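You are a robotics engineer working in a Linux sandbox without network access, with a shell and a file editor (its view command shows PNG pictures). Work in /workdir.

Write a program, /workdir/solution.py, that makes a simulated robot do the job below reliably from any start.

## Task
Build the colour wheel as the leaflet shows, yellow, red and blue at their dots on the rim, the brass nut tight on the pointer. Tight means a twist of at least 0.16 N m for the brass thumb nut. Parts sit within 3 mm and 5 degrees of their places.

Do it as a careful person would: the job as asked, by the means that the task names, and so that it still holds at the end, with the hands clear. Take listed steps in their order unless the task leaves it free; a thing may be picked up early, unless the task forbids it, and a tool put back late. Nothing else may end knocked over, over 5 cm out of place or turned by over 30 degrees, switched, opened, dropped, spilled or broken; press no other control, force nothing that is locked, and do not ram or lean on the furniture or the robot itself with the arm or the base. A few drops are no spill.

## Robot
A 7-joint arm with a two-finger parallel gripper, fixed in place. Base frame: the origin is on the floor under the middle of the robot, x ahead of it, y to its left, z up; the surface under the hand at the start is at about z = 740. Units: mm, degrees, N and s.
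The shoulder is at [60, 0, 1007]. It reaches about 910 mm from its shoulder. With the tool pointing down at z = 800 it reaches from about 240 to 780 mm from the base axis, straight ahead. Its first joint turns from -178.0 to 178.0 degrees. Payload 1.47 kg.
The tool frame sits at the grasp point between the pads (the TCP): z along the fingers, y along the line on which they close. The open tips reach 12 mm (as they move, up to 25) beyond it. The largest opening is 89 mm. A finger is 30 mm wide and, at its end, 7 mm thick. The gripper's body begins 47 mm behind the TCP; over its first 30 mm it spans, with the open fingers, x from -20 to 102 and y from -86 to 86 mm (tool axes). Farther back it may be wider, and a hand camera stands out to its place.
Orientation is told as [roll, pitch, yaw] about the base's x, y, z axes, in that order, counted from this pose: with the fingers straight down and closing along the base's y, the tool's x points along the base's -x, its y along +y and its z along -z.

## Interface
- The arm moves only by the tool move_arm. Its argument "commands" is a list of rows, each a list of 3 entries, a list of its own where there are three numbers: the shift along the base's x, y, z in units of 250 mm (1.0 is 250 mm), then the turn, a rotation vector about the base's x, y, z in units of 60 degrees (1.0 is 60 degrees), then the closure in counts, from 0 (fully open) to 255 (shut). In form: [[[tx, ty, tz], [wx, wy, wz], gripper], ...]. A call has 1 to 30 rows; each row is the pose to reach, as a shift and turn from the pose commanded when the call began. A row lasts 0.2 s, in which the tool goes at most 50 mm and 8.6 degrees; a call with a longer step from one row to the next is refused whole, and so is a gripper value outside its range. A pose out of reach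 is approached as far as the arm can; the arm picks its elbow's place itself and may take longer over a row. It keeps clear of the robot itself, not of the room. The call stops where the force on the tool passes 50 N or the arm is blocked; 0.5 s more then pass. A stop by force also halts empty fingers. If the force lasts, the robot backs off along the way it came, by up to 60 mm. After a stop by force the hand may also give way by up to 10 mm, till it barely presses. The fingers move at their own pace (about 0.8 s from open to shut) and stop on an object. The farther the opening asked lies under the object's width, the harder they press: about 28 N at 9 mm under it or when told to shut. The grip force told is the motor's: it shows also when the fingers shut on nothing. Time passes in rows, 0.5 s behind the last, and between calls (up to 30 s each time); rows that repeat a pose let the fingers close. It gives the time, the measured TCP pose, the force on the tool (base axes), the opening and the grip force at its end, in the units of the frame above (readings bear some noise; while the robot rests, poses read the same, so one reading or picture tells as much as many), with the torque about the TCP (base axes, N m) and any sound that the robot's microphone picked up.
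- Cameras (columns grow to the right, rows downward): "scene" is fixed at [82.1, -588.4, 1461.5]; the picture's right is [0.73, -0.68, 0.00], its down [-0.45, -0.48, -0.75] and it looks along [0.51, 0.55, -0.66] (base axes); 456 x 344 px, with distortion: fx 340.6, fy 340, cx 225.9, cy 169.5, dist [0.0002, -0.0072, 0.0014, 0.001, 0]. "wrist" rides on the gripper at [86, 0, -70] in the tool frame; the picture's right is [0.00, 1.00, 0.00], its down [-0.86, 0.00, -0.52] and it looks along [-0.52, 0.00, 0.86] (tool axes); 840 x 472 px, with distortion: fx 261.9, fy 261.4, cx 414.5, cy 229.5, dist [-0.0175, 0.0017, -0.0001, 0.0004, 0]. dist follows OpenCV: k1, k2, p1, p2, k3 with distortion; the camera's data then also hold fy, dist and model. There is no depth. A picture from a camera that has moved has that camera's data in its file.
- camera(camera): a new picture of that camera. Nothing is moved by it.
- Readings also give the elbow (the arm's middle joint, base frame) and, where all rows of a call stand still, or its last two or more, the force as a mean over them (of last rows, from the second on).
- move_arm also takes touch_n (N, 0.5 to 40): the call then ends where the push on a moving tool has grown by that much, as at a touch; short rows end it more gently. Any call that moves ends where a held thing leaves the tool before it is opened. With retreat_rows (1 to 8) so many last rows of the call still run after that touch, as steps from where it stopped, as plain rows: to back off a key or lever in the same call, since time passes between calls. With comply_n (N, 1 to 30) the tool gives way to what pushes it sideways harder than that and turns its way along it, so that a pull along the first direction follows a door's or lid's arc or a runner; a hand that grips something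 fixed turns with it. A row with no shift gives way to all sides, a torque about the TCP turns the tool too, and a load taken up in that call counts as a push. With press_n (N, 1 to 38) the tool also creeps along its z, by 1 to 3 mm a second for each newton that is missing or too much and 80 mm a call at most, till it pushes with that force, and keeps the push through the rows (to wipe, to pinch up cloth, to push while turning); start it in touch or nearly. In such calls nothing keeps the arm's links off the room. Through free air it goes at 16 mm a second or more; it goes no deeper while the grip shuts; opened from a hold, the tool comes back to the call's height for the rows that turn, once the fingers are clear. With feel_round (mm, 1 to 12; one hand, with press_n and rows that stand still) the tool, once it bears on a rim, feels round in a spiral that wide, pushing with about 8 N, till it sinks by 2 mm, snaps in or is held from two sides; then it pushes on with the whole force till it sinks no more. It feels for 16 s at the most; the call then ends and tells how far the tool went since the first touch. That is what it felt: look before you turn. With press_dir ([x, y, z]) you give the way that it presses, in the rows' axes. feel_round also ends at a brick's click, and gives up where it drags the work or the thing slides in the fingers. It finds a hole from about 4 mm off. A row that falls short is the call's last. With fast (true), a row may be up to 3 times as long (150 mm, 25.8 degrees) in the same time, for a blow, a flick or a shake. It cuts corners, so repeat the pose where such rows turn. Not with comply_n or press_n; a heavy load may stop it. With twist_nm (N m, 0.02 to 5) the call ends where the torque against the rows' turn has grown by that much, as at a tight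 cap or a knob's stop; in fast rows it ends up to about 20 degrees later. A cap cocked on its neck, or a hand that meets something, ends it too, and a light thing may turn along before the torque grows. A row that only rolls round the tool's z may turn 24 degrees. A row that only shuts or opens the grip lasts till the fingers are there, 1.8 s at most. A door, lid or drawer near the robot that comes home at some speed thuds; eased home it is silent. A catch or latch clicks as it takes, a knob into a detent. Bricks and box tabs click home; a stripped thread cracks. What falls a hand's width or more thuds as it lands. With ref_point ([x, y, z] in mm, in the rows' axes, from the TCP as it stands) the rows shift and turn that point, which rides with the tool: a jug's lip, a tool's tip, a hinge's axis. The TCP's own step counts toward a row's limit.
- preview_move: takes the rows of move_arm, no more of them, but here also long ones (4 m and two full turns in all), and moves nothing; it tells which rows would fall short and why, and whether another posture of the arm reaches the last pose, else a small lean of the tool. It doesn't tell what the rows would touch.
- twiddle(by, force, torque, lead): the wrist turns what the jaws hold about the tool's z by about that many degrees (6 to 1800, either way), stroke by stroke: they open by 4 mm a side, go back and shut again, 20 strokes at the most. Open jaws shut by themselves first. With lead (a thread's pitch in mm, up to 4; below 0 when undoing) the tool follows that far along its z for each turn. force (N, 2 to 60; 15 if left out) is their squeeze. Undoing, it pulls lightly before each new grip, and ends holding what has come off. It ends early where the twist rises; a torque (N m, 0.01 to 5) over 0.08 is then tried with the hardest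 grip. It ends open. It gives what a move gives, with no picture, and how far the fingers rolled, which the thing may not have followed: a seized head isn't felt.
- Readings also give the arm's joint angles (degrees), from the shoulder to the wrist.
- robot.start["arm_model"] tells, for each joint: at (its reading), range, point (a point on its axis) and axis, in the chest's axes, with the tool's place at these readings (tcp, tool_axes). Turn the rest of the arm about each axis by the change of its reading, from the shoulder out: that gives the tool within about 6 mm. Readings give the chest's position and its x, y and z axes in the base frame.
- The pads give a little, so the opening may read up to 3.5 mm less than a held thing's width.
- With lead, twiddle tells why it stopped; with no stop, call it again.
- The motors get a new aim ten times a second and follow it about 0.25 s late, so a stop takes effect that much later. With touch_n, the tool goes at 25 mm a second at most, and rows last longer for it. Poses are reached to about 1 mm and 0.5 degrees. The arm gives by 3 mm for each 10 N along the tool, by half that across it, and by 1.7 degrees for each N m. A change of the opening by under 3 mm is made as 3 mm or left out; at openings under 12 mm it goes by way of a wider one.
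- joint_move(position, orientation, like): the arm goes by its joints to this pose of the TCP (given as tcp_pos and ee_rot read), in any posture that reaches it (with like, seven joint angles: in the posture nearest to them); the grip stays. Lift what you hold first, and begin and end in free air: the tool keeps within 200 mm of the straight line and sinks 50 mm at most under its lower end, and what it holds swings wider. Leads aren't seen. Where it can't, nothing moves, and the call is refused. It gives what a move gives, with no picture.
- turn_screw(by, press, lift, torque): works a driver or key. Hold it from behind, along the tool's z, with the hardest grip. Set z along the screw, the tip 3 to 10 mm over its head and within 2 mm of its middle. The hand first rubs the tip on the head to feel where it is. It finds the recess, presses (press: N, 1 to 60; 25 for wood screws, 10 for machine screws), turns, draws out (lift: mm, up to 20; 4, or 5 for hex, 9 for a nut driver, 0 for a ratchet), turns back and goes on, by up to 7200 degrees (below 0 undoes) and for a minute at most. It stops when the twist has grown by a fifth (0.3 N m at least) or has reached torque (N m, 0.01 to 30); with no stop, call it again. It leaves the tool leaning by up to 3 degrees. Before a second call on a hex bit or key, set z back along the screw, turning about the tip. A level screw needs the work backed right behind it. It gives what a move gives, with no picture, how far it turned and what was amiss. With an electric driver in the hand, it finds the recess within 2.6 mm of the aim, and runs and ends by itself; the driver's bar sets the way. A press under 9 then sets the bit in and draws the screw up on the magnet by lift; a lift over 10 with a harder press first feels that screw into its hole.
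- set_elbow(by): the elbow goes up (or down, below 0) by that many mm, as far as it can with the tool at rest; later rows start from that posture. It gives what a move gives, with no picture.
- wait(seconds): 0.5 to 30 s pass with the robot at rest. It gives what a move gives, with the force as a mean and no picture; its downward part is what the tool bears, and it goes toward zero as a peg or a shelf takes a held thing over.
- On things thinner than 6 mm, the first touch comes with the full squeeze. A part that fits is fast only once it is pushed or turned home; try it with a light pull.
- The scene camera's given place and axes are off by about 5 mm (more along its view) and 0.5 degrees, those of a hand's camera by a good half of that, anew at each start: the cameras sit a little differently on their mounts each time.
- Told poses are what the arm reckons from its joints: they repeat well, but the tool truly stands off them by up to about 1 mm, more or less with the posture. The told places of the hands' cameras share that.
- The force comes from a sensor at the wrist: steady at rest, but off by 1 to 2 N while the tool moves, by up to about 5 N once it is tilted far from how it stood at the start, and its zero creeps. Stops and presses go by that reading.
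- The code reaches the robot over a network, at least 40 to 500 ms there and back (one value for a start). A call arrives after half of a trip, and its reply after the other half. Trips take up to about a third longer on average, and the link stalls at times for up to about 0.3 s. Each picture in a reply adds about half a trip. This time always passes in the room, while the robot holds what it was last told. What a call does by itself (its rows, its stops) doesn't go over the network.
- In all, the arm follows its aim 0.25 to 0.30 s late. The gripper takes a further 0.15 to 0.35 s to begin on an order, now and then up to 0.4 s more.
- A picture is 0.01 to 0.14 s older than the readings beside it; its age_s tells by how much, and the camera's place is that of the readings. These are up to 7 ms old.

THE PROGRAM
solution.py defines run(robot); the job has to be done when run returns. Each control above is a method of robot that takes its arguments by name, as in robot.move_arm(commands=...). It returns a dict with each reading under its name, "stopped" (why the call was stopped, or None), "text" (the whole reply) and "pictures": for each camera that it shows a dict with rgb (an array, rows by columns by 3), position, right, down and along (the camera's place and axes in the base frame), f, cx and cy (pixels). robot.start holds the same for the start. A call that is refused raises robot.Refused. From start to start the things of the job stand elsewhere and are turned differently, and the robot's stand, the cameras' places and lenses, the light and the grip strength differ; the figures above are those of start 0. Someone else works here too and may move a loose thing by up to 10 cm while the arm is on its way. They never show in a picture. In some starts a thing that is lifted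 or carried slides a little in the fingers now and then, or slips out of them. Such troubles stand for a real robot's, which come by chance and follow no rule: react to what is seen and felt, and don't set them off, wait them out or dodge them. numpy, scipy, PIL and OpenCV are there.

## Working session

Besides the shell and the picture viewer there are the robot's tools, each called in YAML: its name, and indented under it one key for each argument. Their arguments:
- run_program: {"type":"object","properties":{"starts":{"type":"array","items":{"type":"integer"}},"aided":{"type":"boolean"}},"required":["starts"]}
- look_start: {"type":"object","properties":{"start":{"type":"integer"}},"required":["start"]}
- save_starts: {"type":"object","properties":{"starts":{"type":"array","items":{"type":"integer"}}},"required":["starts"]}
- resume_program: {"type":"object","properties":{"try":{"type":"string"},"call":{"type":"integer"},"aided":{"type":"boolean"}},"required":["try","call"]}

Start 0 reads:
t: 0.0
tcp_pos: [331.5, 135.5, 1035.2]
ee_rot: [-0.1, -0.1, -0.1]
force: [0.0, 0.0, 0.0]
torque: [0.0, 0.0, 0.0]
width: 88.8
finger_force: 0.1
joint angles: [61.5, -39.6, -25.7, 136.2, -16.4, 80.8, -136.2]
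elbow: [7.9, -143.0, 1262.9]
chest position: [0.1, 0.1, 1007.0]
chest axes: [[1.0, 0.0, 0.0], [0.0, 1.0, 0.0], [0.0, 0.0, 1.0]]
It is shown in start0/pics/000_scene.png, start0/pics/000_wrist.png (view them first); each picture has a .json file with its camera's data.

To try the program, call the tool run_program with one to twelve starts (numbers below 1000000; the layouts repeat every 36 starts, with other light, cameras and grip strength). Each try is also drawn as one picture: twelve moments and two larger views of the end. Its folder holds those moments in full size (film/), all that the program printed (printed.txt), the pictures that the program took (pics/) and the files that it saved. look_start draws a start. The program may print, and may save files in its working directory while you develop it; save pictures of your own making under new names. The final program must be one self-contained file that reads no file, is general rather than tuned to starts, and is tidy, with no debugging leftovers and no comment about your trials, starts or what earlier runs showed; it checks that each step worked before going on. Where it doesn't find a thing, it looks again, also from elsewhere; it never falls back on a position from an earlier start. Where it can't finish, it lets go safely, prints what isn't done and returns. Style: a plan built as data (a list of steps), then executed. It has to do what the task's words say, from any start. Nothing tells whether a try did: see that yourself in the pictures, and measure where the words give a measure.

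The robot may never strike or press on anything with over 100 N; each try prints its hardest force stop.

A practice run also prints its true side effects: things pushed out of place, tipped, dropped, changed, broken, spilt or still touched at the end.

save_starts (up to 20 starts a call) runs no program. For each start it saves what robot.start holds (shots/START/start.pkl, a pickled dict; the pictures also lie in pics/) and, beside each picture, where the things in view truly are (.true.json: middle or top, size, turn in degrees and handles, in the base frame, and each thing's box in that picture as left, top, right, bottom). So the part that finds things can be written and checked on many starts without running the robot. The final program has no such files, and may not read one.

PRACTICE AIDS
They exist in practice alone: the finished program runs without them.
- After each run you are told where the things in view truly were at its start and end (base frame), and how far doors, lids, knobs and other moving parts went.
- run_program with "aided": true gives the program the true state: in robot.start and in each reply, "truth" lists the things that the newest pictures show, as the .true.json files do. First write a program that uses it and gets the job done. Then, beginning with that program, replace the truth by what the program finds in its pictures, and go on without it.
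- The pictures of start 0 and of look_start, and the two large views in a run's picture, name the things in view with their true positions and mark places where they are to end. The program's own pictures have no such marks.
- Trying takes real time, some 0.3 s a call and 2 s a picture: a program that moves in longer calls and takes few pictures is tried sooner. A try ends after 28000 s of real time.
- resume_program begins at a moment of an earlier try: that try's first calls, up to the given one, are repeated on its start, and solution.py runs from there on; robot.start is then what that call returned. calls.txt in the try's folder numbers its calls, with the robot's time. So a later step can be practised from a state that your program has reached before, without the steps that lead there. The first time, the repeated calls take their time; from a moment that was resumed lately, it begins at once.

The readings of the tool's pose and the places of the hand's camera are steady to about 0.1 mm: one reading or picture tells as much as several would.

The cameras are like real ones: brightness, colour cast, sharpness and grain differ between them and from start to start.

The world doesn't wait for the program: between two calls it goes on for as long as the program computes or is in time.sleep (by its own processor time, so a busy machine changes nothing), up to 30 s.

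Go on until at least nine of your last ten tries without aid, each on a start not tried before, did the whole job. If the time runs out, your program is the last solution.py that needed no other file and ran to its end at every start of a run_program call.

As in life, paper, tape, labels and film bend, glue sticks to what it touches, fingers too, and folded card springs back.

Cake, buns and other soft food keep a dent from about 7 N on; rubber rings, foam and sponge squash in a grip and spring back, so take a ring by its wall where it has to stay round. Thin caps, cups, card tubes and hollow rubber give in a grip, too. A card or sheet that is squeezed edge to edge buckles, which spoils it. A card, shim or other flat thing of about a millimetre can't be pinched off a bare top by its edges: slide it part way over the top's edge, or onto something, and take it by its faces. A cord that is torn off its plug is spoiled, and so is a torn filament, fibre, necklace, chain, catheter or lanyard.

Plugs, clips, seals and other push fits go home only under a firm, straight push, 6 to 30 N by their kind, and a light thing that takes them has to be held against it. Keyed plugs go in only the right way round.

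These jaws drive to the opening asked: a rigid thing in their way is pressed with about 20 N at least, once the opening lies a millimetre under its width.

```bash
cd /workdir; ls -laR . | head -50; cat start0/pics/*.json
```

```text
.:
total 16
drwxr-xr-x  4 agent agent 4096 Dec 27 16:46 .
drwxr-xr-x 22 root  root  4096 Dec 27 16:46 ..
drwxr-xr-x  2 agent agent 4096 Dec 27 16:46 pics
drwxr-xr-x  3 agent agent 4096 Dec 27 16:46 start0

./pics:
total 8
drwxr-xr-x 2 agent agent 4096 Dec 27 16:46 .
drwxr-xr-x 4 agent agent 4096 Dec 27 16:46 ..

./start0:
total 12
drwxr-xr-x 3 agent agent 4096 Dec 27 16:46 .
drwxr-xr-x 4 agent agent 4096 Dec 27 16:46 ..
drwxr-xr-x 2 agent agent 4096 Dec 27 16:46 pics

./start0/pics:
total 688
drwxr-xr-x 2 agent agent   4096 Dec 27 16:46 .
drwxr-xr-x 3 agent agent   4096 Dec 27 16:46 ..
-rw-r--r-- 1 agent agent    271 Jan  1  1970 000_scene.json
-rw-r--r-- 1 agent agent 221190 Jan  1  1970 000_scene.png
-rw-r--r-- 1 agent agent    274 Jan  1  1970 000_wrist.json
-rw-r--r-- 1 agent agent 461629 Jan  1  1970 000_wrist.png
{"position": [82.1, -588.4, 1461.5], "right": [0.7297, -0.6837, 0.0], "down": [-0.4507, -0.4811, -0.752], "along": [0.5141, 0.5487, -0.6592], "f": 340.6, "cx": 225.9, "cy": 169.5, "fy": 340.0, "dist": [0.0002, -0.0072, 0.0014, 0.001, 0], "model": "radial", "age_s": 0.03}{"position": [244.2, 136.0, 1104.4], "right": [0.0022, 1.0, -0.0029], "down": [0.8543, -0.0003, 0.5198], "along": [0.5198, -0.0037, -0.8543], "f": 261.9, "cx": 414.5, "cy": 229.5, "fy": 261.4, "dist": [-0.0175, 0.0017, -0.0001, 0.0004, 0], "model": "radial", "age_s": 0.047}
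```

View /workdir/start0/pics/000_scene.png

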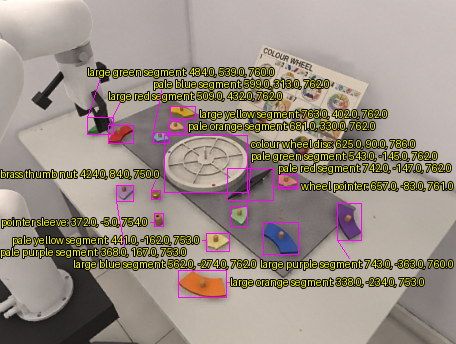

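View /workdir/start0/pics/000_wrist.png

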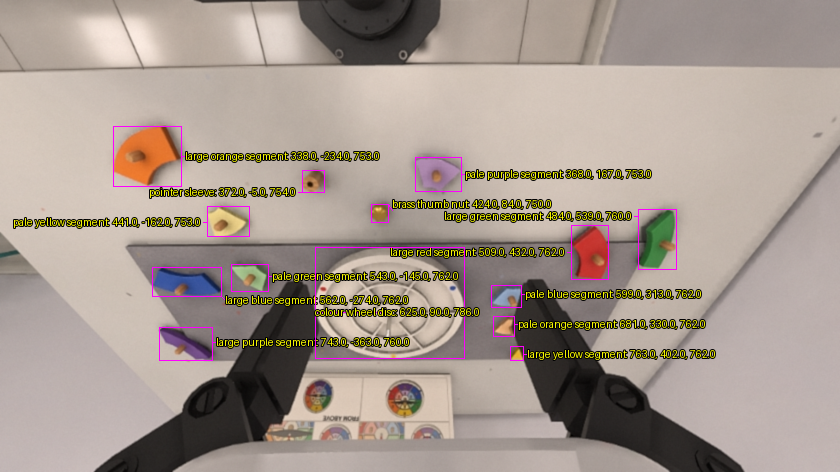

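save_starts:
  starts: [0,1,2,3,4,5,6,7,8,9,10,11,12,13,14,15,16,17,18,19]

```text
shots/0: start.pkl, pics/000_scene.true.json, pics/000_wrist.true.json
shots/1: start.pkl, pics/000_scene.true.json, pics/000_wrist.true.json
shots/2: start.pkl, pics/000_scene.true.json, pics/000_wrist.true.json
shots/3: start.pkl, pics/000_scene.true.json, pics/000_wrist.true.json
shots/4: start.pkl, pics/000_scene.true.json, pics/000_wrist.true.json
shots/5: start.pkl, pics/000_scene.true.json, pics/000_wrist.true.json
shots/6: start.pkl, pics/000_scene.true.json, pics/000_wrist.true.json
shots/7: start.pkl, pics/000_scene.true.json, pics/000_wrist.true.json
shots/8: start.pkl, pics/000_scene.true.json, pics/000_wrist.true.json
shots/9: start.pkl, pics/000_scene.true.json, pics/000_wrist.true.json
shots/10: start.pkl, pics/000_scene.true.json, pics/000_wrist.true.json
shots/11: start.pkl, pics/000_scene.true.json, pics/000_wrist.true.json
shots/12: start.pkl, pics/000_scene.true.json, pics/000_wrist.true.json
shots/13: start.pkl, pics/000_scene.true.json, pics/000_wrist.true.json
shots/14: start.pkl, pics/000_scene.true.json, pics/000_wrist.true.json
shots/15: start.pkl, pics/000_scene.true.json, pics/000_wrist.true.json
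shots/16: start.pkl, pics/000_scene.true.json, pics/000_wrist.true.json
shots/17: start.pkl, pics/000_scene.true.json, pics/000_wrist.true.json
shots/18: start.pkl, pics/000_scene.true.json, pics/000_wrist.true.json
shots/19: start.pkl, pics/000_scene.true.json, pics/000_wrist.true.json
```

look_start:
  start: 1

```text
t: 0.0
tcp_pos: [284.7, 335.8, 1080.7]
ee_rot: [0.0, 0.0, -0.1]
force: [0.0, 0.0, 0.0]
torque: [0.0, 0.0, 0.0]
width: 88.9
finger_force: 0.1
joint angles: [55.5, -14.4, 0.6, 113.3, 0.1, 81.2, -123.8]
elbow: [46.9, -17.9, 1303.9]
chest position: [-0.0, -0.0, 1007.1]
chest axes: [[1.0, 0.0, 0.0], [0.0, 1.0, 0.0], [0.0, 0.0, 1.0]]
pictures: runs/002_start1/pics/000_scene.png, runs/002_start1/pics/000_wrist.png
```

```bash
cd /workdir; cat shots/0/pics/000_scene.true.json; echo; ls shots/0/pics; python3 -c "
import pickle
d=pickle.load(open('shots/0/start.pkl','rb'))
for k,v in d.items():
    if k!='pictures': print(k,':',v)
for k,v in d['pictures'].items():
    print(k,{a:(b if a!='rgb' else b.shape) for a,b in v.items()})
"; nproc; free -g; python3 -V; python3 -c "import cv2,scipy,numpy;print(cv2.__version__,scipy.__version__,numpy.__version__)"; pip list 2>/dev/null
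```

```text
{"time_s": 0.0, "things": [{"name": "large yellow segment", "centre": [763.0, 402.0, 762.0], "size": [53.0, 115.0, 27.0], "yaw": 14.0, "tilt": 0, "foot_top_z": [749.0, 776.0], "box": [170, 106, 195, 118]}, {"name": "pale yellow segment", "centre": [441.0, -162.0, 753.0], "size": [44.0, 65.0, 27.0], "yaw": 23.0, "tilt": 0, "foot_top_z": [740.0, 767.0], "box": [206, 233, 229, 251]}, {"name": "large orange segment", "centre": [338.0, -234.0, 753.0], "size": [53.0, 115.0, 27.0], "yaw": -149.0, "tilt": 0, "foot_top_z": [740.0, 767.0], "box": [178, 270, 226, 297]}, {"name": "pale orange segment", "centre": [681.0, 330.0, 762.0], "size": [44.0, 65.0, 27.0], "yaw": 0.0, "tilt": 0, "foot_top_z": [749.0, 776.0], "box": [169, 121, 184, 132]}, {"name": "large red segment", "centre": [509.0, 432.0, 762.0], "size": [53.0, 115.0, 27.0], "yaw": 113.0, "tilt": 0, "foot_top_z": [749.0, 776.0], "box": [108, 125, 133, 143]}, {"name": "pale red segment", "centre": [742.0, -147.0, 762.0], "size": [44.0, 65.0, 27.0], "yaw": 9.0, "tilt": 0, "foot_top_z": [749.0, 776.0], "box": [278, 174, 297, 188]}, {"name": "large purple segment", "centre": [743.0, -363.0, 760.0], "size": [53.0, 115.0, 27.0], "yaw": 139.0, "tilt": 10, "foot_top_z": [737.0, 784.0], "box": [337, 203, 361, 240]}, {"name": "pale purple segment", "centre": [368.0, 167.0, 753.0], "size": [44.0, 65.0, 27.0], "yaw": 167.0, "tilt": 0, "foot_top_z": [740.0, 767.0], "box": [116, 185, 133, 201]}, {"name": "large blue segment", "centre": [562.0, -274.0, 762.0], "size": [53.0, 115.0, 27.0], "yaw": -9.0, "tilt": 0, "foot_top_z": [749.0, 776.0], "box": [263, 222, 298, 254]}, {"name": "pale blue segment", "centre": [599.0, 313.0, 762.0], "size": [44.0, 65.0, 27.0], "yaw": 0.0, "tilt": 0, "foot_top_z": [749.0, 776.0], "box": [153,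 132, 169, 143]}, {"name": "large green segment", "centre": [484.0, 539.0, 760.0], "size": [53.0, 115.0, 27.0], "yaw": 104.0, "tilt": 17, "foot_top_z": [739.0, 781.0], "box": [87, 117, 113, 134]}, {"name": "pale green segment", "centre": [543.0, -145.0, 762.0], "size": [44.0, 65.0, 27.0], "yaw": -57.0, "tilt": 0, "foot_top_z": [749.0, 776.0], "box": [230, 206, 247, 226]}, {"name": "pointer sleeve", "centre": [372.0, -5.0, 754.0], "size": [22.0, 22.0, 29.0], "yaw": 133.0, "tilt": 0, "foot_top_z": [740.0, 769.0], "box": [154, 213, 163, 226]}, {"name": "wheel pointer", "centre": [657.0, -83.0, 761.0], "size": [200.0, 24.0, 8.0], "yaw": 0.0, "tilt": 0, "foot_top_z": [757.0, 765.0], "box": [227, 168, 273, 200]}, {"name": "brass thumb nut", "centre": [424.0, 84.0, 750.0], "size": [26.0, 26.0, 21.0], "yaw": 71.0, "tilt": 0, "foot_top_z": [740.0, 761.0], "box": [151, 190, 160, 199]}, {"name": "colour wheel disc", "centre": [625.0, 90.0, 786.0], "size": [270.0, 270.0, 75.0], "yaw": -90.0, "tilt": 0, "foot_top_z": [749.0, 824.0], "box": [164, 135, 247, 192]}]}
000_scene.json
000_scene.png
000_scene.true.json
000_wrist.json
000_wrist.png
000_wrist.true.json
stopped : None
text : t: 0.0
tcp_pos: [331.5, 135.5, 1035.2]
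ee_rot: [-0.1, -0.1, -0.1]
force: [0.0, 0.0, 0.0]
torque: [0.0, 0.0, 0.0]
width: 88.8
finger_force: 0.1
joint angles: [61.5, -39.6, -25.7, 136.2, -16.4, 80.8, -136.2]
elbow: [7.9, -143.0, 1262.9]
chest position: [0.1, 0.1, 1007.0]
chest axes: [[1.0, 0.0, 0.0], [0.0, 1.0, 0.0], [0.0, 0.0, 1.0]]
t : 0.0
tcp_pos : [331.5, 135.5, 1035.2]
ee_rot : [-0.1, -0.1, -0.1]
force : [0.0, 0.0, 0.0]
torque : [0.0, 0.0, 0.0]
width : 88.8
finger_force : 0.1
joint angles : [61.5, -39.6, -25.7, 136.2, -16.4, 80.8, -136.2]
elbow : [7.9, -143.0, 1262.9]
chest position : [0.1, 0.1, 1007.0]
chest axes : [[1.0, 0.0, 0.0], [0.0, 1.0, 0.0], [0.0, 0.0, 1.0]]
arm_model : {'at': [61.47, -39.55, -25.74, 136.17, -16.44, 80.85, -136.17], 'range': [[-175.0, 175.0], [-116.0, 118.0], [-175.0, 175.0], [-3.0, 181.0], [-175.0, 175.0], [-95.0, 178.0], [-175.0, 175.0]], 'point': [[60.0, 0.0, 0.0], [60.0, 0.0, 0.0], [-29.1, -163.9, 225.9], [8.3, -142.8, 256.0], [276.2, 83.5, 275.0], [276.2, 83.5, 275.0], [331.3, 135.8, 178.0]], 'axis': [[0.0, 0.0, 1.0], [-0.8786, 0.4776, 0.0], [-0.3041, -0.5595, 0.771], [-0.6315, 0.7244, 0.2766], [0.7134, 0.6825, -0.159], [-0.6917, 0.7222, -0.003], [0.002, -0.0021, -1.0]], 'slides': [False, False, False, False, False, False, False], 'tcp': [331.6, 135.5, 28.2], 'tool_axes': [[-1.0, 0.0012, -0.0021], [0.0012, 1.0, -0.0021], [0.002, -0.0021, -1.0]]}
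scene {'position': array([  82.1, -588.4, 1461.5]), 'right': array([ 0.7297, -0.6837,  0.    ]), 'down': array([-0.4507, -0.4811, -0.752 ]), 'along': array([ 0.5141,  0.5487, -0.6592]), 'f': 340.6, 'cx': 225.9, 'cy': 169.5, 'fy': 340.0, 'dist': array([ 0.0002, -0.0072,  0.0014,  0.001 ,  0.    ]), 'model': 'radial', 'age_s': 0.03, 'rgb': (344, 456, 3)}
wrist {'position': array([ 244.2,  136. , 1104.4]), 'right': array([ 0.0022,  1.    , -0.0029]), 'down': array([ 8.543e-01, -3.000e-04,  5.198e-01]), 'along': array([ 0.5198, -0.0037, -0.8543]), 'f': 261.9, 'cx': 414.5, 'cy': 229.5, 'fy': 261.4, 'dist': array([-0.0175,  0.0017, -0.0001,  0.0004,  0.    ]), 'model': 'radial', 'age_s': 0.047, 'rgb': (472, 840, 3)}
2
               total        used        free      shared  buff/cache   available
Mem:               3           0           3           0           0           3
Swap:              0           0           0
Python 3.13.15
4.12.0 1.16.1 2.3.5
```

View /workdir/runs/002_start1/pics/000_scene.png

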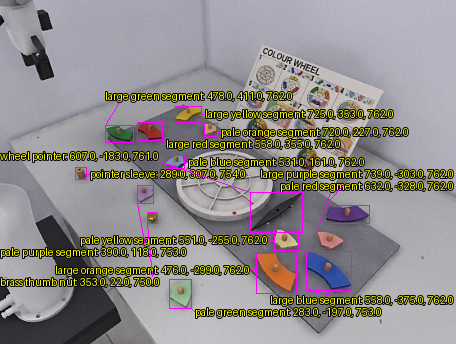

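View /workdir/runs/002_start1/pics/000_wrist.png

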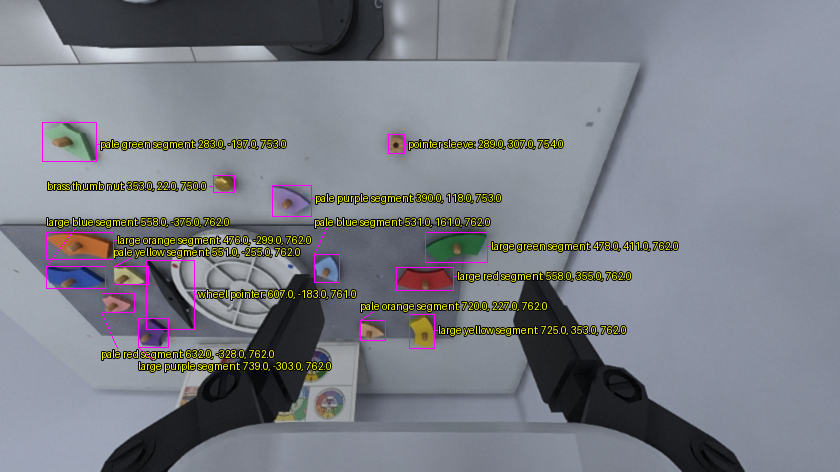

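save_starts:
  starts: [20,21,22,23,24,25,26,27,28,29,30,31,32,33,34,35]

```text
shots/20: start.pkl, pics/000_scene.true.json, pics/000_wrist.true.json
shots/21: start.pkl, pics/000_scene.true.json, pics/000_wrist.true.json
shots/22: start.pkl, pics/000_scene.true.json, pics/000_wrist.true.json
shots/23: start.pkl, pics/000_scene.true.json, pics/000_wrist.true.json
shots/24: start.pkl, pics/000_scene.true.json, pics/000_wrist.true.json
shots/25: start.pkl, pics/000_scene.true.json, pics/000_wrist.true.json
shots/26: start.pkl, pics/000_scene.true.json, pics/000_wrist.true.json
shots/27: start.pkl, pics/000_scene.true.json, pics/000_wrist.true.json
shots/28: start.pkl, pics/000_scene.true.json, pics/000_wrist.true.json
shots/29: start.pkl, pics/000_scene.true.json, pics/000_wrist.true.json
shots/30: start.pkl, pics/000_scene.true.json, pics/000_wrist.true.json
shots/31: start.pkl, pics/000_scene.true.json, pics/000_wrist.true.json
shots/32: start.pkl, pics/000_scene.true.json, pics/000_wrist.true.json
shots/33: start.pkl, pics/000_scene.true.json, pics/000_wrist.true.json
shots/34: start.pkl, pics/000_scene.true.json, pics/000_wrist.true.json
shots/35: start.pkl, pics/000_scene.true.json, pics/000_wrist.true.json
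```

```bash
cd /workdir; mkdir -p v; python3 -c "
import cv2,numpy as np
ims=[cv2.imread(f'shots/{i}/pics/000_scene.png') for i in range(12)]
print([i.shape for i in ims])
ims=[cv2.resize(i,(456,344)) for i in ims]
cv2.imwrite('v/m.png',np.vstack([np.hstack(ims[r*4:r*4+4]) for r in range(3)]))
"
```

```text
[(344, 456, 3), (344, 456, 3), (344, 456, 3), (344, 456, 3), (344, 456, 3), (344, 456, 3), (344, 456, 3), (344, 456, 3), (344, 456, 3), (344, 456, 3), (344, 456, 3), (344, 456, 3)]
```

View /workdir/v/m.png

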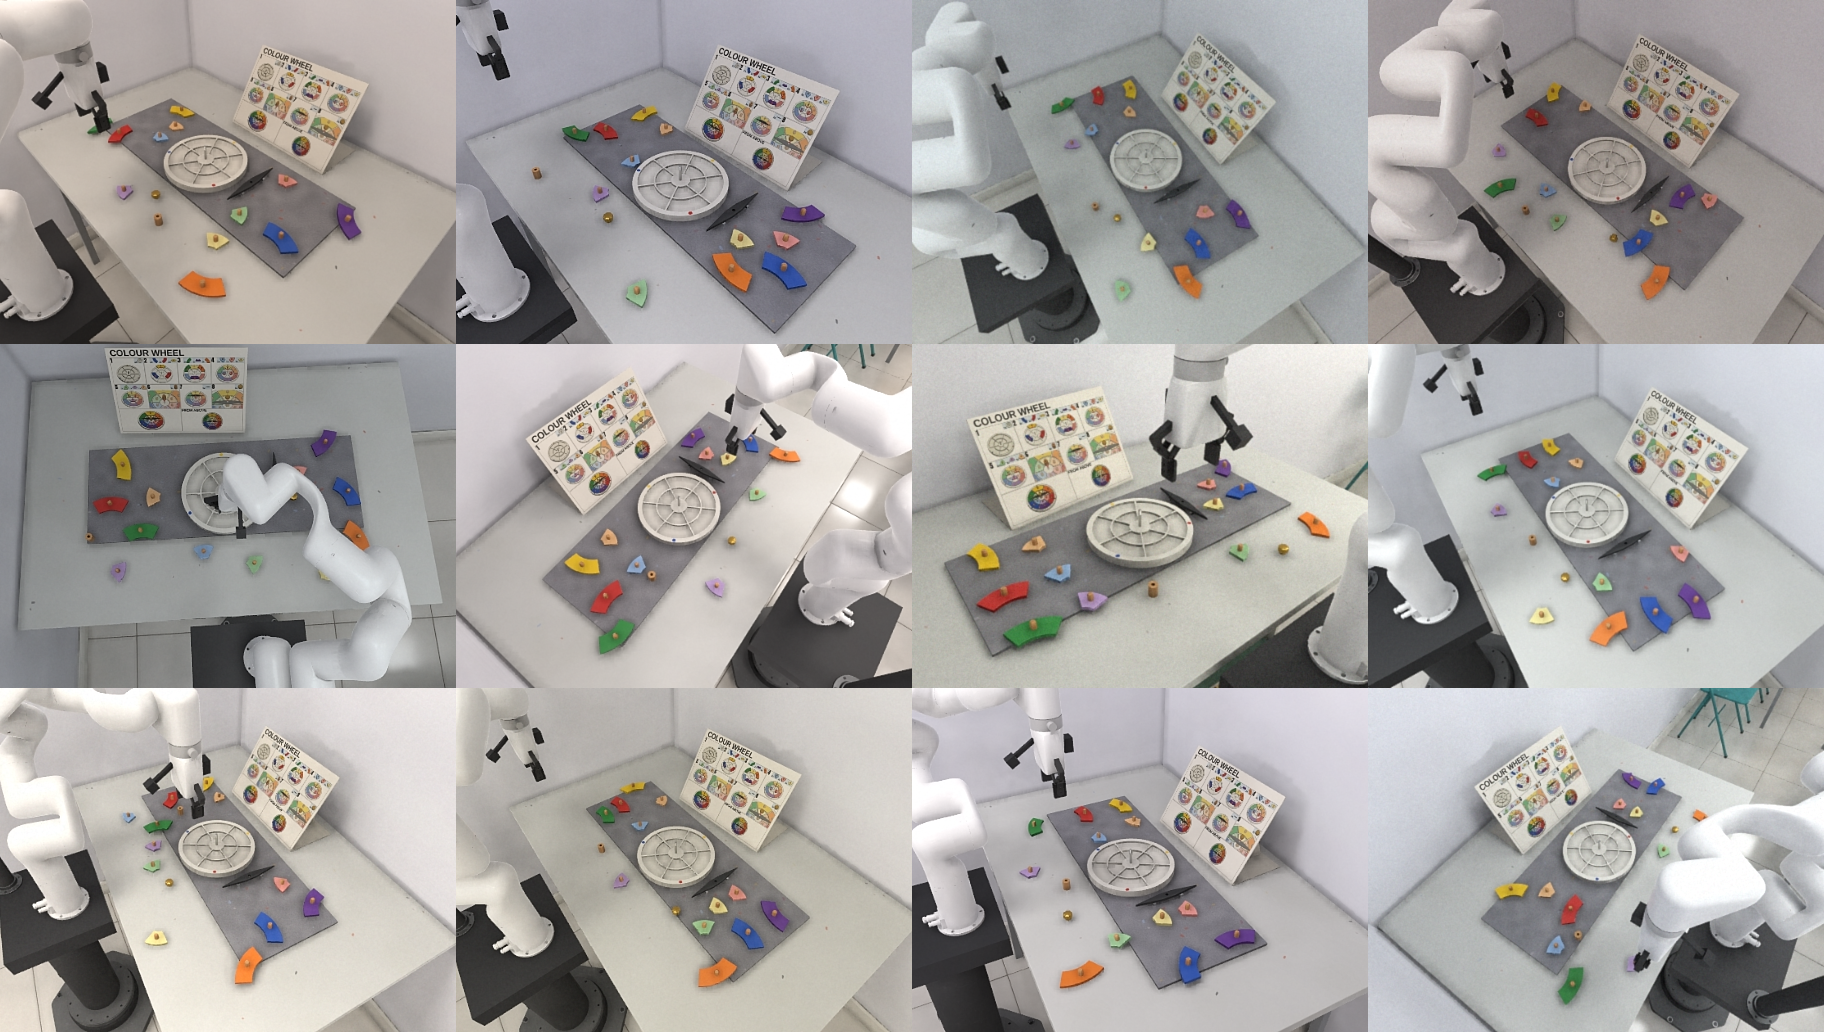

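```bash
cd /workdir; cat > tr.py <<'E'
import json,pickle,numpy as np
def truth(i):
    d={}
    for c in ('scene','wrist'):
        for t in json.load(open(f'shots/{i}/pics/000_{c}.true.json'))['things']:
            d[t['name']]=t
    return d
def start(i): return pickle.load(open(f'shots/{i}/start.pkl','rb'))
E
python3 -c "
from tr import *
import collections
A=collections.defaultdict(list)
for i in range(36):
    for n,t in truth(i).items(): A[n].append((i,t))
for n,l in A.items():
    c=np.array([t['centre'] for i,t in l])
    print(n,len(l),c.min(0),c.max(0),'maxR',np.hypot(c[:,0],c[:,1]).max().round(),'minR',np.hypot(c[:,0],c[:,1]).min().round(),set(tuple(t['size']) for i,t in l),[(i,t['tilt']) for i,t in l if t['tilt']>0], set(k for i,t in l for k in t)-{'name','centre','size','yaw','tilt','foot_top_z','box'})
for i in range(36):
    T=truth(i);s=start(i)
    d=T.get('colour wheel disc');p=T.get('wheel pointer')
    print(i,len(T),d and (d['centre'],d['yaw'],d['foot_top_z']),p and (p['centre'],p['yaw']),s['tcp_pos'],s['ee_rot'],s['chest position'],s['pictures']['wrist']['f'],s['pictures']['wrist']['rgb'].shape)
"
```

```text
large yellow segment 36 [598. 171. 762.] [763. 524. 762.] maxR 869.0 minR 682.0 {(53.0, 115.0, 27.0)} [] set()
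pale yellow segment 36 [ 261. -497.  753.] [562. 113. 762.] maxR 687.0 minR 343.0 {(44.0, 65.0, 27.0)} [(2, 11)] set()
large orange segment 36 [ 285. -591.  753.] [515. -63. 762.] maxR 740.0 minR 336.0 {(53.0, 115.0, 27.0)} [(2, 9), (3, 5), (4, 7), (5, 6), (7, 7), (9, 7), (12, 18), (17, 8), (18, 6), (22, 7), (24, 9), (25, 11), (31, 6), (34, 6)] set()
pale orange segment 36 [562.  28. 762.] [740. 438. 762.] maxR 858.0 minR 591.0 {(44.0, 65.0, 27.0)} [] set()
large red segment 36 [334. 155. 753.] [608. 578. 762.] maxR 803.0 minR 443.0 {(53.0, 115.0, 27.0)} [(19, 8)] set()
pale red segment 36 [ 579. -458.  762.] [ 742. -105.  762.] maxR 853.0 minR 626.0 {(44.0, 65.0, 27.0)} [] set()
large purple segment 36 [ 628. -498.  760.] [ 745. -182.  762.] maxR 838.0 minR 702.0 {(53.0, 115.0, 27.0)} [(0, 10), (15, 9), (30, 11)] set()
pale purple segment 36 [ 261. -154.  753.] [558. 458. 762.] maxR 634.0 minR 303.0 {(44.0, 65.0, 27.0)} [] set()
large blue segment 36 [ 273. -575.  753.] [ 608. -219.  762.] maxR 801.0 minR 390.0 {(53.0, 115.0, 27.0)} [(34, 12)] set()
pale blue segment 36 [282. -65. 753.] [599. 463. 762.] maxR 676.0 minR 306.0 {(44.0, 65.0, 27.0)} [(35, 21)] set()
large green segment 36 [272.   7. 753.] [522. 565. 762.] maxR 724.0 minR 336.0 {(53.0, 115.0, 27.0)} [(0, 17), (2, 6), (7, 6), (8, 10), (14, 8), (16, 14), (17, 7), (19, 6), (21, 12), (26, 7), (30, 8), (31, 11), (33, 8)] set()
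pale green segment 36 [ 283. -366.  753.] [552. 225. 762.] maxR 628.0 minR 325.0 {(44.0, 65.0, 27.0)} [(10, 12), (14, 23), (20, 13)] set()
pointer sleeve 36 [ 275. -222.  750.] [551. 517. 763.] maxR 687.0 minR 284.0 {(22.0, 22.0, 29.0)} [(30, 90)] set()
wheel pointer 36 [ 607. -383.  761.] [657. -33. 761.] maxR 718.0 minR 608.0 {(200.0, 24.0, 8.0)} [] set()
brass thumb nut 36 [ 293. -436.  750.] [552.  84. 759.] maxR 618.0 minR 306.0 {(26.0, 26.0, 21.0)} [(3, 90)] set()
colour wheel disc 23 [575. -10. 786.] [625. 140. 786.] maxR 631.0 minR 575.0 {(270.0, 270.0, 75.0)} [] set()
0 16 ([625.0, 90.0, 786.0], -90.0, [749.0, 824.0]) ([657.0, -83.0, 761.0], 0.0) [331.5, 135.5, 1035.2] [-0.1, -0.1, -0.1] [0.1, 0.1, 1007.0] 261.9 (472, 840, 3)
1 15 None ([607.0, -183.0, 761.0], 0.0) [284.7, 335.8, 1080.7] [0.0, 0.0, -0.1] [-0.0, -0.0, 1007.1] 261.9 (472, 840, 3)
2 15 None ([607.0, -33.0, 761.0], 0.0) [203.9, 413.2, 1040.5] [0.0, -0.1, 0.2] [0.0, -0.3, 1006.9] 261.9 (472, 840, 3)
3 16 ([575.0, -10.0, 786.0], -90.0, [749.0, 824.0]) ([607.0, -183.0, 761.0], 0.0) [430.8, 316.0, 1031.8] [0.0, 0.0, 0.0] [0.1, 0.0, 1006.9] 261.9 (472, 840, 3)
4 16 ([575.0, 90.0, 786.0], -90.0, [749.0, 824.0]) ([607.0, -83.0, 761.0], 0.0) [459.1, 59.2, 997.9] [0.0, 0.0, -0.1] [0.0, 0.1, 1006.8] 261.9 (472, 840, 3)
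5 16 ([575.0, -10.0, 786.0], -90.0, [749.0, 824.0]) ([607.0, -183.0, 761.0], 0.0) [468.8, -159.0, 1022.8] [0.0, 0.0, 0.0] [-0.1, 0.0, 1007.3] 261.9 (472, 840, 3)
6 16 ([575.0, 90.0, 786.0], -90.0, [749.0, 824.0]) ([607.0, -83.0, 761.0], 0.0) [340.4, 157.6, 1067.9] [0.0, 0.1, 0.0] [-0.1, -0.0, 1007.2] 261.9 (472, 840, 3)
7 15 None ([607.0, -133.0, 761.0], 0.0) [379.9, 375.3, 1059.9] [0.1, -0.1, 0.1] [-0.1, 0.1, 1007.1] 261.9 (472, 840, 3)
8 16 ([575.0, -10.0, 786.0], -90.0, [749.0, 824.0]) ([607.0, -183.0, 761.0], 0.0) [448.6, -114.8, 1070.0] [0.0, 0.0, 0.0] [0.1, 0.1, 1006.8] 261.9 (472, 840, 3)
9 15 None ([607.0, -183.0, 761.0], 0.0) [298.7, 374.2, 1013.5] [0.0, 0.0, 0.0] [-0.0, 0.0, 1007.0] 261.9 (472, 840, 3)
10 16 ([575.0, -10.0, 786.0], -90.0, [749.0, 824.0]) ([607.0, -183.0, 761.0], 0.0) [359.3, -23.1, 1100.6] [0.0, 0.0, 0.1] [0.1, -0.1, 1007.0] 261.9 (472, 840, 3)
11 15 None ([607.0, -183.0, 761.0], 0.0) [242.6, 296.2, 1059.0] [0.1, 0.0, 0.0] [-0.1, 0.0, 1007.1] 261.9 (472, 840, 3)
12 16 ([575.0, -10.0, 786.0], -90.0, [749.0, 824.0]) ([607.0, -183.0, 761.0], 0.0) [374.6, 114.8, 1091.6] [0.0, 0.0, 0.0] [0.1, 0.2, 1007.1] 261.9 (472, 840, 3)
13 16 ([575.0, -10.0, 786.0], -90.0, [749.0, 824.0]) ([607.0, -183.0, 761.0], 0.0) [373.2, 82.0, 1081.3] [0.1, -0.1, 0.0] [-0.1, 0.0, 1006.8] 261.9 (472, 840, 3)
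14 16 ([575.0, -10.0, 786.0], -90.0, [749.0, 824.0]) ([607.0, -183.0, 761.0], 0.0) [384.7, -74.8, 1096.0] [0.0, 0.0, 0.0] [0.1, -0.1, 1006.9] 261.9 (472, 840, 3)
15 16 ([575.0, 90.0, 786.0], -90.0, [749.0, 824.0]) ([607.0, -83.0, 761.0], 0.0) [342.5, 130.7, 1049.6] [-0.1, 0.0, 0.0] [0.0, -0.0, 1007.0] 261.9 (472, 840, 3)
16 15 None ([607.0, -83.0, 761.0], 0.0) [294.1, 393.4, 1060.0] [0.0, 0.0, 0.0] [0.0, -0.1, 1006.9] 261.9 (472, 840, 3)
17 16 ([575.0, 40.0, 786.0], -90.0, [749.0, 824.0]) ([607.0, -133.0, 761.0], 0.0) [433.7, -188.8, 1080.9] [0.0, 0.0, 0.0] [0.0, 0.1, 1007.0] 261.9 (472, 840, 3)
18 15 None ([607.0, -183.0, 761.0], 0.0) [390.1, 364.8, 1096.6] [0.0, 0.0, 0.0] [0.1, 0.1, 1007.1] 261.9 (472, 840, 3)
19 16 ([575.0, -10.0, 786.0], -90.0, [749.0, 824.0]) ([607.0, -183.0, 761.0], 0.0) [376.8, 106.6, 1069.9] [0.0, 0.0, 0.0] [-0.1, 0.1, 1007.0] 261.9 (472, 840, 3)
20 16 ([575.0, 90.0, 786.0], -90.0, [749.0, 824.0]) ([607.0, -83.0, 761.0], 0.0) [457.4, -71.4, 1005.5] [0.0, 0.1, 0.1] [0.1, 0.0, 1007.1] 261.9 (472, 840, 3)
21 15 None ([607.0, -83.0, 761.0], 0.0) [284.2, 407.9, 1072.3] [0.1, 0.0, -0.1] [-0.0, 0.1, 1006.9] 261.9 (472, 840, 3)
22 15 None ([607.0, -33.0, 761.0], 0.0) [181.4, 342.5, 1077.3] [0.0, 0.0, 0.1] [0.1, -0.1, 1006.8] 261.9 (472, 840, 3)
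23 16 ([575.0, -10.0, 786.0], -90.0, [749.0, 824.0]) ([607.0, -183.0, 761.0], 0.0) [464.7, -1.7, 1016.5] [0.0, -0.1, 0.0] [-0.1, 0.1, 1007.1] 261.9 (472, 840, 3)
24 15 None ([607.0, -83.0, 761.0], 0.0) [247.9, 331.9, 993.9] [0.0, -0.1, -0.1] [-0.1, 0.1, 1007.1] 261.9 (472, 840, 3)
25 16 ([625.0, -10.0, 786.0], -90.0, [749.0, 824.0]) ([657.0, -183.0, 761.0], 0.0) [501.8, 17.0, 1014.8] [-0.1, -0.2, 0.2] [-0.1, -0.1, 1006.8] 261.9 (472, 840, 3)
26 15 None ([607.0, -383.0, 761.0], 0.0) [474.8, 244.9, 1004.0] [-0.1, -0.1, 0.0] [-0.1, -0.2, 1006.9] 261.9 (472, 840, 3)
27 16 ([575.0, -10.0, 786.0], -90.0, [749.0, 824.0]) ([607.0, -183.0, 761.0], 0.0) [406.1, 221.7, 1029.4] [0.1, 0.0, 0.1] [0.3, 0.0, 1007.0] 261.9 (472, 840, 3)
28 16 ([575.0, -10.0, 786.0], -90.0, [749.0, 824.0]) ([607.0, -183.0, 761.0], 0.0) [377.0, -178.6, 1098.0] [0.2, 0.1, -0.4] [-0.1, 0.1, 1007.0] 261.9 (472, 840, 3)
29 16 ([575.0, -10.0, 786.0], -90.0, [749.0, 824.0]) ([607.0, -183.0, 761.0], 0.0) [449.6, -151.8, 1049.7] [0.0, 0.0, 0.0] [-0.0, -0.1, 1006.9] 261.9 (472, 840, 3)
30 16 ([575.0, -10.0, 786.0], -90.0, [749.0, 824.0]) ([607.0, -183.0, 761.0], 0.0) [384.9, -73.1, 1098.5] [0.0, 0.0, 0.0] [-0.1, 0.2, 1007.1] 261.9 (472, 840, 3)
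31 15 None ([607.0, -283.0, 761.0], 0.0) [447.6, 268.0, 1077.0] [0.0, 0.0, 0.0] [0.0, -0.1, 1007.1] 261.9 (472, 840, 3)
32 16 ([575.0, 90.0, 786.0], -90.0, [749.0, 824.0]) ([607.0, -83.0, 761.0], 0.0) [431.0, 59.8, 1094.1] [-0.1, -0.1, -0.1] [-0.1, 0.1, 1006.9] 261.9 (472, 840, 3)
33 16 ([575.0, 140.0, 786.0], -90.0, [749.0, 824.0]) ([607.0, -33.0, 761.0], 0.0) [457.6, 70.7, 1025.0] [0.0, 0.0, 0.0] [-0.2, 0.0, 1007.3] 261.9 (472, 840, 3)
34 15 None ([607.0, -183.0, 761.0], 0.0) [283.6, 383.8, 1078.6] [0.1, -0.1, 0.0] [0.0, 0.1, 1007.2] 261.9 (472, 840, 3)
35 16 ([575.0, -10.0, 786.0], -90.0, [749.0, 824.0]) ([607.0, -183.0, 761.0], 0.0) [347.4, 131.0, 1100.1] [-0.1, 0.0, 0.0] [-0.1, 0.1, 1007.0] 261.9 (472, 840, 3)
```

```bash
cd /workdir; cat > geo.py <<'E'
import numpy as np, cv2
def ray(c,u,v):
    K=np.array([[c['f'],0,c['cx']],[0,c['fy'],c['cy']],[0,0,1.]])
    p=cv2.undistortPoints(np.array([[[u,v]]],float),K,np.array(c['dist'],float))[0,0]
    d=p[0]*np.array(c['right'])+p[1]*np.array(c['down'])+np.array(c['along'])
    return d/np.linalg.norm(d)
def onz(c,u,v,z):
    d=ray(c,u,v);o=np.array(c['position']);return o+d*(z-o[2])/d[2]
def tri(obs):
    A=np.zeros((3,3));b=np.zeros(3)
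    for c,u,v in obs:
        d=ray(c,u,v);M=np.eye(3)-np.outer(d,d);A+=M;b+=M@np.array(c['position'])
    return np.linalg.solve(A,b)
E
python3 -c "
from tr import *;from geo import *
c=start(0)['pictures']['scene']
print(onz(c,329,171,740),onz(c,234,119,740))
c=start(4)['pictures']['scene'];c2=start(6)['pictures']['scene']
print(onz(c,122,88,740),onz(c,244,88,740))
print(tri([(c,105,3),(c2,967-912,399-344)]),tri([(c,248,3),(c2,1103-912,386-344)]))
"
python3 -c "
import cv2
im=cv2.imread('shots/6/pics/000_scene.png')[30:200,40:240]
cv2.imwrite('v/a.png',cv2.resize(im,None,fx=5,fy=5,interpolation=cv2.INTER_CUBIC))"
```

```text
[ 880.32067214 -218.22281511  740.        ] [870.79365959 207.57496876 740.        ]
[811.02559676 420.29819085 740.        ] [785.33329892   9.94482758 740.        ]
[ 889.66211585  379.42982038 1084.72870472] [ 899.04162022   -2.68464446 1041.71387314]
```

View /workdir/v/a.png

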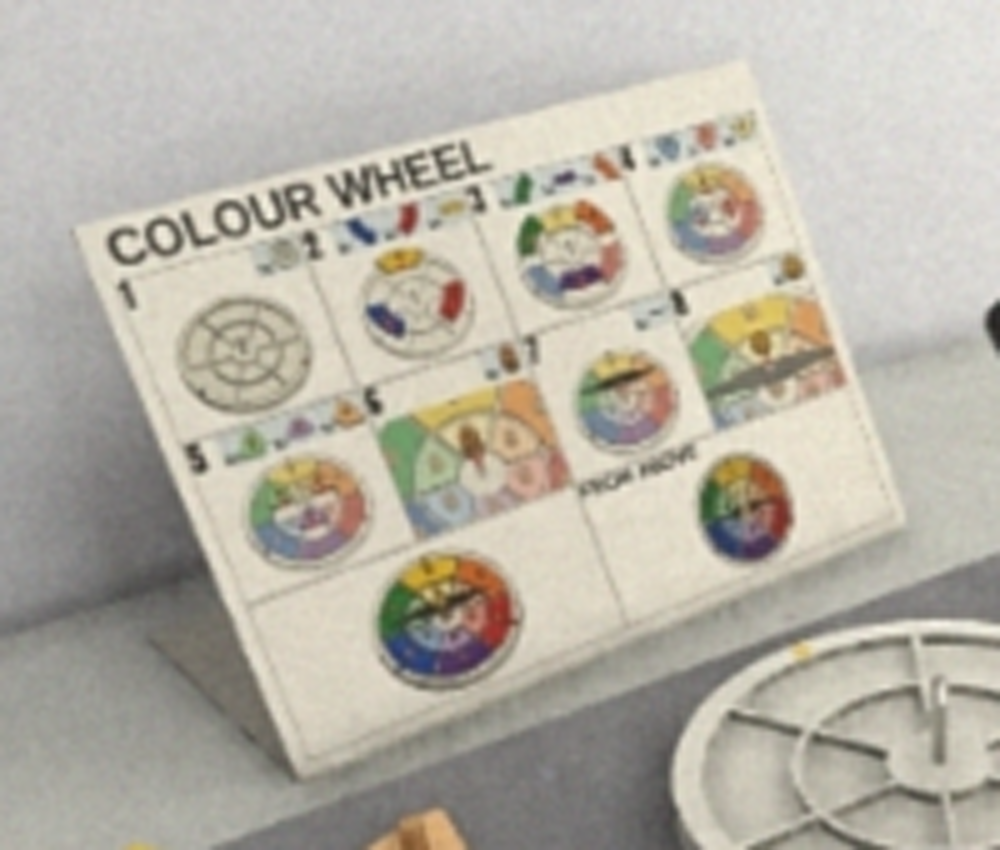

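```bash
cd /workdir; cat > xlib.py <<'E'
import numpy as np, cv2, pickle, time
from scipy.spatial.transform import Rotation as Rot
R0=np.diag([-1.,1.,-1.])
def rot_of(rpy): return Rot.from_euler('xyz',rpy,degrees=True).as_matrix()@R0
def rpy_of(R): return Rot.from_matrix(R@R0).as_euler('xyz',degrees=True)
class Arm:
    def __init__(s,robot):
        s.r=robot;s.last=robot.start;s.p=np.array(s.last['tcp_pos'],float);s.R=rot_of(s.last['ee_rot']);s.g=0;s.n=0
    def sync(s):
        s.p=np.array(s.last['tcp_pos'],float);s.R=rot_of(s.last['ee_rot'])
    def rows(s,p,R,g,step=45,astep=8):
        d=np.array(p,float)-s.p;w=Rot.from_matrix(R@s.R.T).as_rotvec(degrees=True)
        n=int(max(1,np.ceil(np.linalg.norm(d)/step),np.ceil(np.linalg.norm(w)/astep)))
        return [[list(d*k/n/250),list(w*k/n/60),g] for k in range(1,n+1)]
    def go(s,p=None,R=None,g=None,step=45,astep=8,hold=0,**kw):
        p=s.p if p is None else np.array(p,float);R=s.R if R is None else R
        if g is not None: s.g=g
        rows=s.rows(p,R,s.g,step,astep)
        if len(rows)+hold>30:
            pm=(s.p+p)/2;Rm=Rot.from_rotvec(Rot.from_matrix(R@s.R.T).as_rotvec()/2).as_matrix()@s.R
            s.go(pm,Rm,None,step,astep,0,**kw);return s.go(p,R,None,step,astep,hold,**kw)
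        rows+= [rows[-1]]*hold
        t=time.time()
        s.last=s.r.move_arm(commands=rows,**kw)
        s.p=p;s.R=R
        err=np.linalg.norm(np.array(s.last['tcp_pos'])-p)
        print('go',np.round(p,1),np.round(rpy_of(R),1),kw,'->',s.last['tcp_pos'],s.last['ee_rot'],'F',s.last['force'],'T',s.last['torque'],'w',s.last['width'],s.last['finger_force'],s.last['stopped'],'J',s.last['joint angles'],'t',s.last['t'])
        if s.last['stopped'] or err>3 or kw.get('press_n') : print(s.last['text']);s.sync()
        return s.last
    def snap(s,name,cam='wrist'):
        r=s.r.camera(camera=cam);c=r['pictures'][cam]
        pickle.dump({'pic':c,'tcp':s.last['tcp_pos'],'rot':s.last['ee_rot'],'width':s.last['width'],'truth':r.get('truth')},open(f'{name}.pkl','wb'))
        cv2.imwrite(f'{name}.png',c['rgb'][:,:,::-1]);return c
def cam_pose(cpos,rpy):
    R=rot_of(rpy);return np.array(cpos,float)-R@np.array([86,0,-70.]),R
E
cat xlib.py > solution.py; cat >> solution.py <<'E'
def run(robot):
    import os
    print(os.getcwd(),[a for a in dir(robot) if a[0]!='_'])
    a=Arm(robot)
    r=a.go([450,90,1050],rot_of([0,0,0]))
    print(r['text'],r.keys(),r['pictures'].keys())
    print(robot.preview_move(commands=[[[1.4,0,-1],[0,0,0],0]]))
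    # leaflet
    for k,(y,z) in enumerate([(310,1000),(120,1000),(120,900),(310,900)]):
        x=800+(z-740)*0.33-150
        a.go(*cam_pose([x,y,z+50],[0,-25,0]))
        a.snap(f'leaf{k}')
    a.go([550,90,1050],rot_of([0,0,0]))
    a.go(*cam_pose([575,90,1020],[0,25,0]));a.snap('disc0')
    a.go(*cam_pose([520,90,960],[0,0,0]));a.snap('disc1')
    a.go(*cam_pose([560,-83,900],[0,0,0]));a.snap('ptr0')
    a.go(*cam_pose([450,90,1150],[0,0,0]));a.snap('hi0')
    a.go(*cam_pose([520,90,1150],[0,25,0]));a.snap('hi1')
E
```

```text
(no output)
```

run_program:
  starts: [4]
  aided: true

```text
start 4: the program ran to its end; ended at 28 s after 21 calls; force stops 0; side effects: none; picture: runs/004_start4/film.png
truly, at the start (base frame, mm): large yellow segment middle [691.0, 418.0, 762.0], turned -75.0 degrees; pale yellow segment middle [300.0, -212.0, 753.0], turned -77.0 degrees; large orange segment middle [404.0, -319.0, 759.0], turned -60.0 degrees; pale orange segment middle [576.0, 317.0, 762.0], turned 86.0 degrees; large red segment middle [558.0, 455.0, 762.0], turned 0.0 degrees; pale red segment middle [631.0, -155.0, 762.0], turned 0.0 degrees; large purple segment middle [734.0, -254.0, 762.0], turned -133.0 degrees; pale purple segment middle [345.0, 433.0, 753.0], turned -109.0 degrees; large blue segment middle [554.0, -305.0, 762.0], turned -56.0 degrees; pale blue segment middle [388.0, 164.0, 753.0], turned 2.0 degrees; large green segment middle [463.0, 359.0, 762.0], turned 2.0 degrees; pale green segment middle [344.0, 10.0, 753.0], turned -121.0 degrees; pointer sleeve middle [453.0, 517.0, 763.0], turned -40.0 degrees; wheel pointer middle [607.0, -83.0, 761.0], turned 0.0 degrees; brass thumb nut middle [549.0, -132.0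, 759.0], turned 176.0 degrees; colour wheel disc middle [575.0, 90.0, 786.0], turned -90.0 degrees
truly, at the end (base frame, mm): large yellow segment middle [691.0, 418.0, 762.0], turned -75.0 degrees; pale yellow segment middle [300.0, -212.0, 753.0], turned -77.0 degrees; large orange segment middle [404.0, -319.0, 759.0], turned -60.0 degrees; pale orange segment middle [576.0, 317.0, 762.0], turned 86.0 degrees; large red segment middle [558.0, 455.0, 762.0], turned 0.0 degrees; pale red segment middle [631.0, -155.0, 762.0], turned 0.0 degrees; large purple segment middle [734.0, -254.0, 762.0], turned -133.0 degrees; pale purple segment middle [345.0, 433.0, 753.0], turned -109.0 degrees; large blue segment middle [554.0, -305.0, 762.0], turned -56.0 degrees; pale blue segment middle [388.0, 164.0, 753.0], turned 2.0 degrees; large green segment middle [463.0, 359.0, 762.0], turned 2.0 degrees; pale green segment middle [344.0, 10.0, 753.0], turned -121.0 degrees; pointer sleeve middle [453.0, 517.0, 763.0], turned -40.0 degrees; wheel pointer middle [607.0, -83.0, 761.0], turned 0.0 degrees; brass thumb nut middle [549.0, -132.0, 759.0], turned 176.0 degrees; colour wheel disc middle [575.0, 90.0, 786.0], turned -90.0 degrees
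.0]
force: [0.1, 0.1, 0.1]
torque: [0.02, 0.04, 0.01]
width: 88.7
finger_force: 0.0
joint angles: [14.4, 59.7, -9.1, 25.2, 3.4, 71.5, -169.0]
elbow: [332.9, 61.1, 1110.0]
out of reach, approached as far as the arm can: row 4 (row 4: the arm is stretched; short by 32.0 mm and 1.0 degrees)
joints allow a turn about the tool's z of: [350.0, -10.0]
chest position: [0.0, 0.1, 1006.8]
chest axes: [[1.0, -0.0001, 0.0], [0.0001, 1.0, 0.0], [0.0, 0.0, 1.0]]
go [810.3 120.  922.9] [  0. -25.   0.] {} -> [810.3, 119.9, 922.5] [0.0, -25.0, 0.0] F [0.1, -0.1, 0.0] T [0.04, 0.03, 0.02] w 88.7 0.0 None J [15.6, 44.8, -8.6, 68.7, 2.3, 42.2, -170.6] t 9.0
go [810.3 310.  922.9] [  0. -25.   0.] {} -> [809.6, 295.9, 922.6] [0.1, -25.1, 0.0] F [0.6, 0.0, 0.5] T [0.03, 0.13, 0.02] w 88.7 0.0 None J [25.8, 70.9, -8.9, 21.7, -1.9, 64.6, -154.9] t 11.2
t: 11.2
tcp_pos: [809.6, 295.9, 922.6]
ee_rot: [0.1, -25.1, 0.0]
force: [0.6, 0.0, 0.5]
torque: [0.03, 0.13, 0.02]
width: 88.7
finger_force: 0.0
joint angles: [25.8, 70.9, -8.9, 21.7, -1.9, 64.6, -154.9]
elbow: [328.2, 121.0, 1053.8]
out of reach, approached as far as the arm can: row 5 (row 5: the arm is stretched; short by 15.0 mm and 0.0 degrees)
joints allow a turn about the tool's z of: [330.0, -20.0]
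chest position: [0.0, 0.1, 1006.8]
chest axes: [[1.0, 0.0001, 0.0], [-0.0001, 1.0, 0.0], [0.0, 0.0, 1.0]]
go [ 550.   90. 1050.] [0. 0. 0.] {} -> [549.8, 89.5, 1050.4] [-0.2, -0.2, 0.3] F [-0.2, 0.2, 0.4] T [-0.03, -0.03, 0.0] w 88.7 0.1 None J [17.8, 3.5, -7.6, 99.1, 0.3, 77.2, -170.1] t 14.2
go [623.4  90.  920.2] [ 0. 25.  0.] {} -> [623.0, 90.7, 921.3] [0.1, 24.8, 0.2] F [-0.1, 0.2, -0.1] T [-0.06, -0.02, 0.0] w 88.7 0.1 None J [10.6, 48.2, -5.9, 52.5, 7.0, 104.2, -174.3] t 16.5
go [606.  90. 890.] [0. 0. 0.] {} -> [606.5, 89.9, 890.1] [-0.1, 0.0, 0.1] F [0.0, 0.1, 0.0] T [-0.01, 0.0, 0.0] w 88.7 0.1 None J [18.1, 20.4, -9.8, 103.8, 4.0, 56.1, -173.5] t 19.0
go [646. -83. 830.] [0. 0. 0.] {} -> [646.6, -82.2, 830.3] [-0.1, -0.1, 0.1] F [-0.1, -0.1, 0.2] T [0.02, -0.01, 0.0] w 88.7 0.0 None J [-31.8, 35.4, 29.0, 95.8, -20.4, 54.0, -175.4] t 21.7
go [ 536.   90. 1080.] [0. 0. 0.] {} -> [537.0, 89.3, 1079.5] [-0.1, 0.0, 0.1] F [0.0, 0.1, 0.1] T [-0.01, -0.01, 0.0] w 88.7 0.0 None J [-29.4, 1.7, 40.7, 97.0, -1.2, 81.7, -168.6] t 25.0
go [ 568.4   90.  1050.2] [ 0. 25.  0.] {} -> [567.8, 90.3, 1050.1] [0.1, 25.1, 0.0] F [0.0, 0.2, 0.0] T [-0.04, 0.0, -0.01] w 88.7 0.0 None J [-11.7, 39.1, 38.3, 53.1, -14.5, 117.8, -159.5] t 27.6
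```

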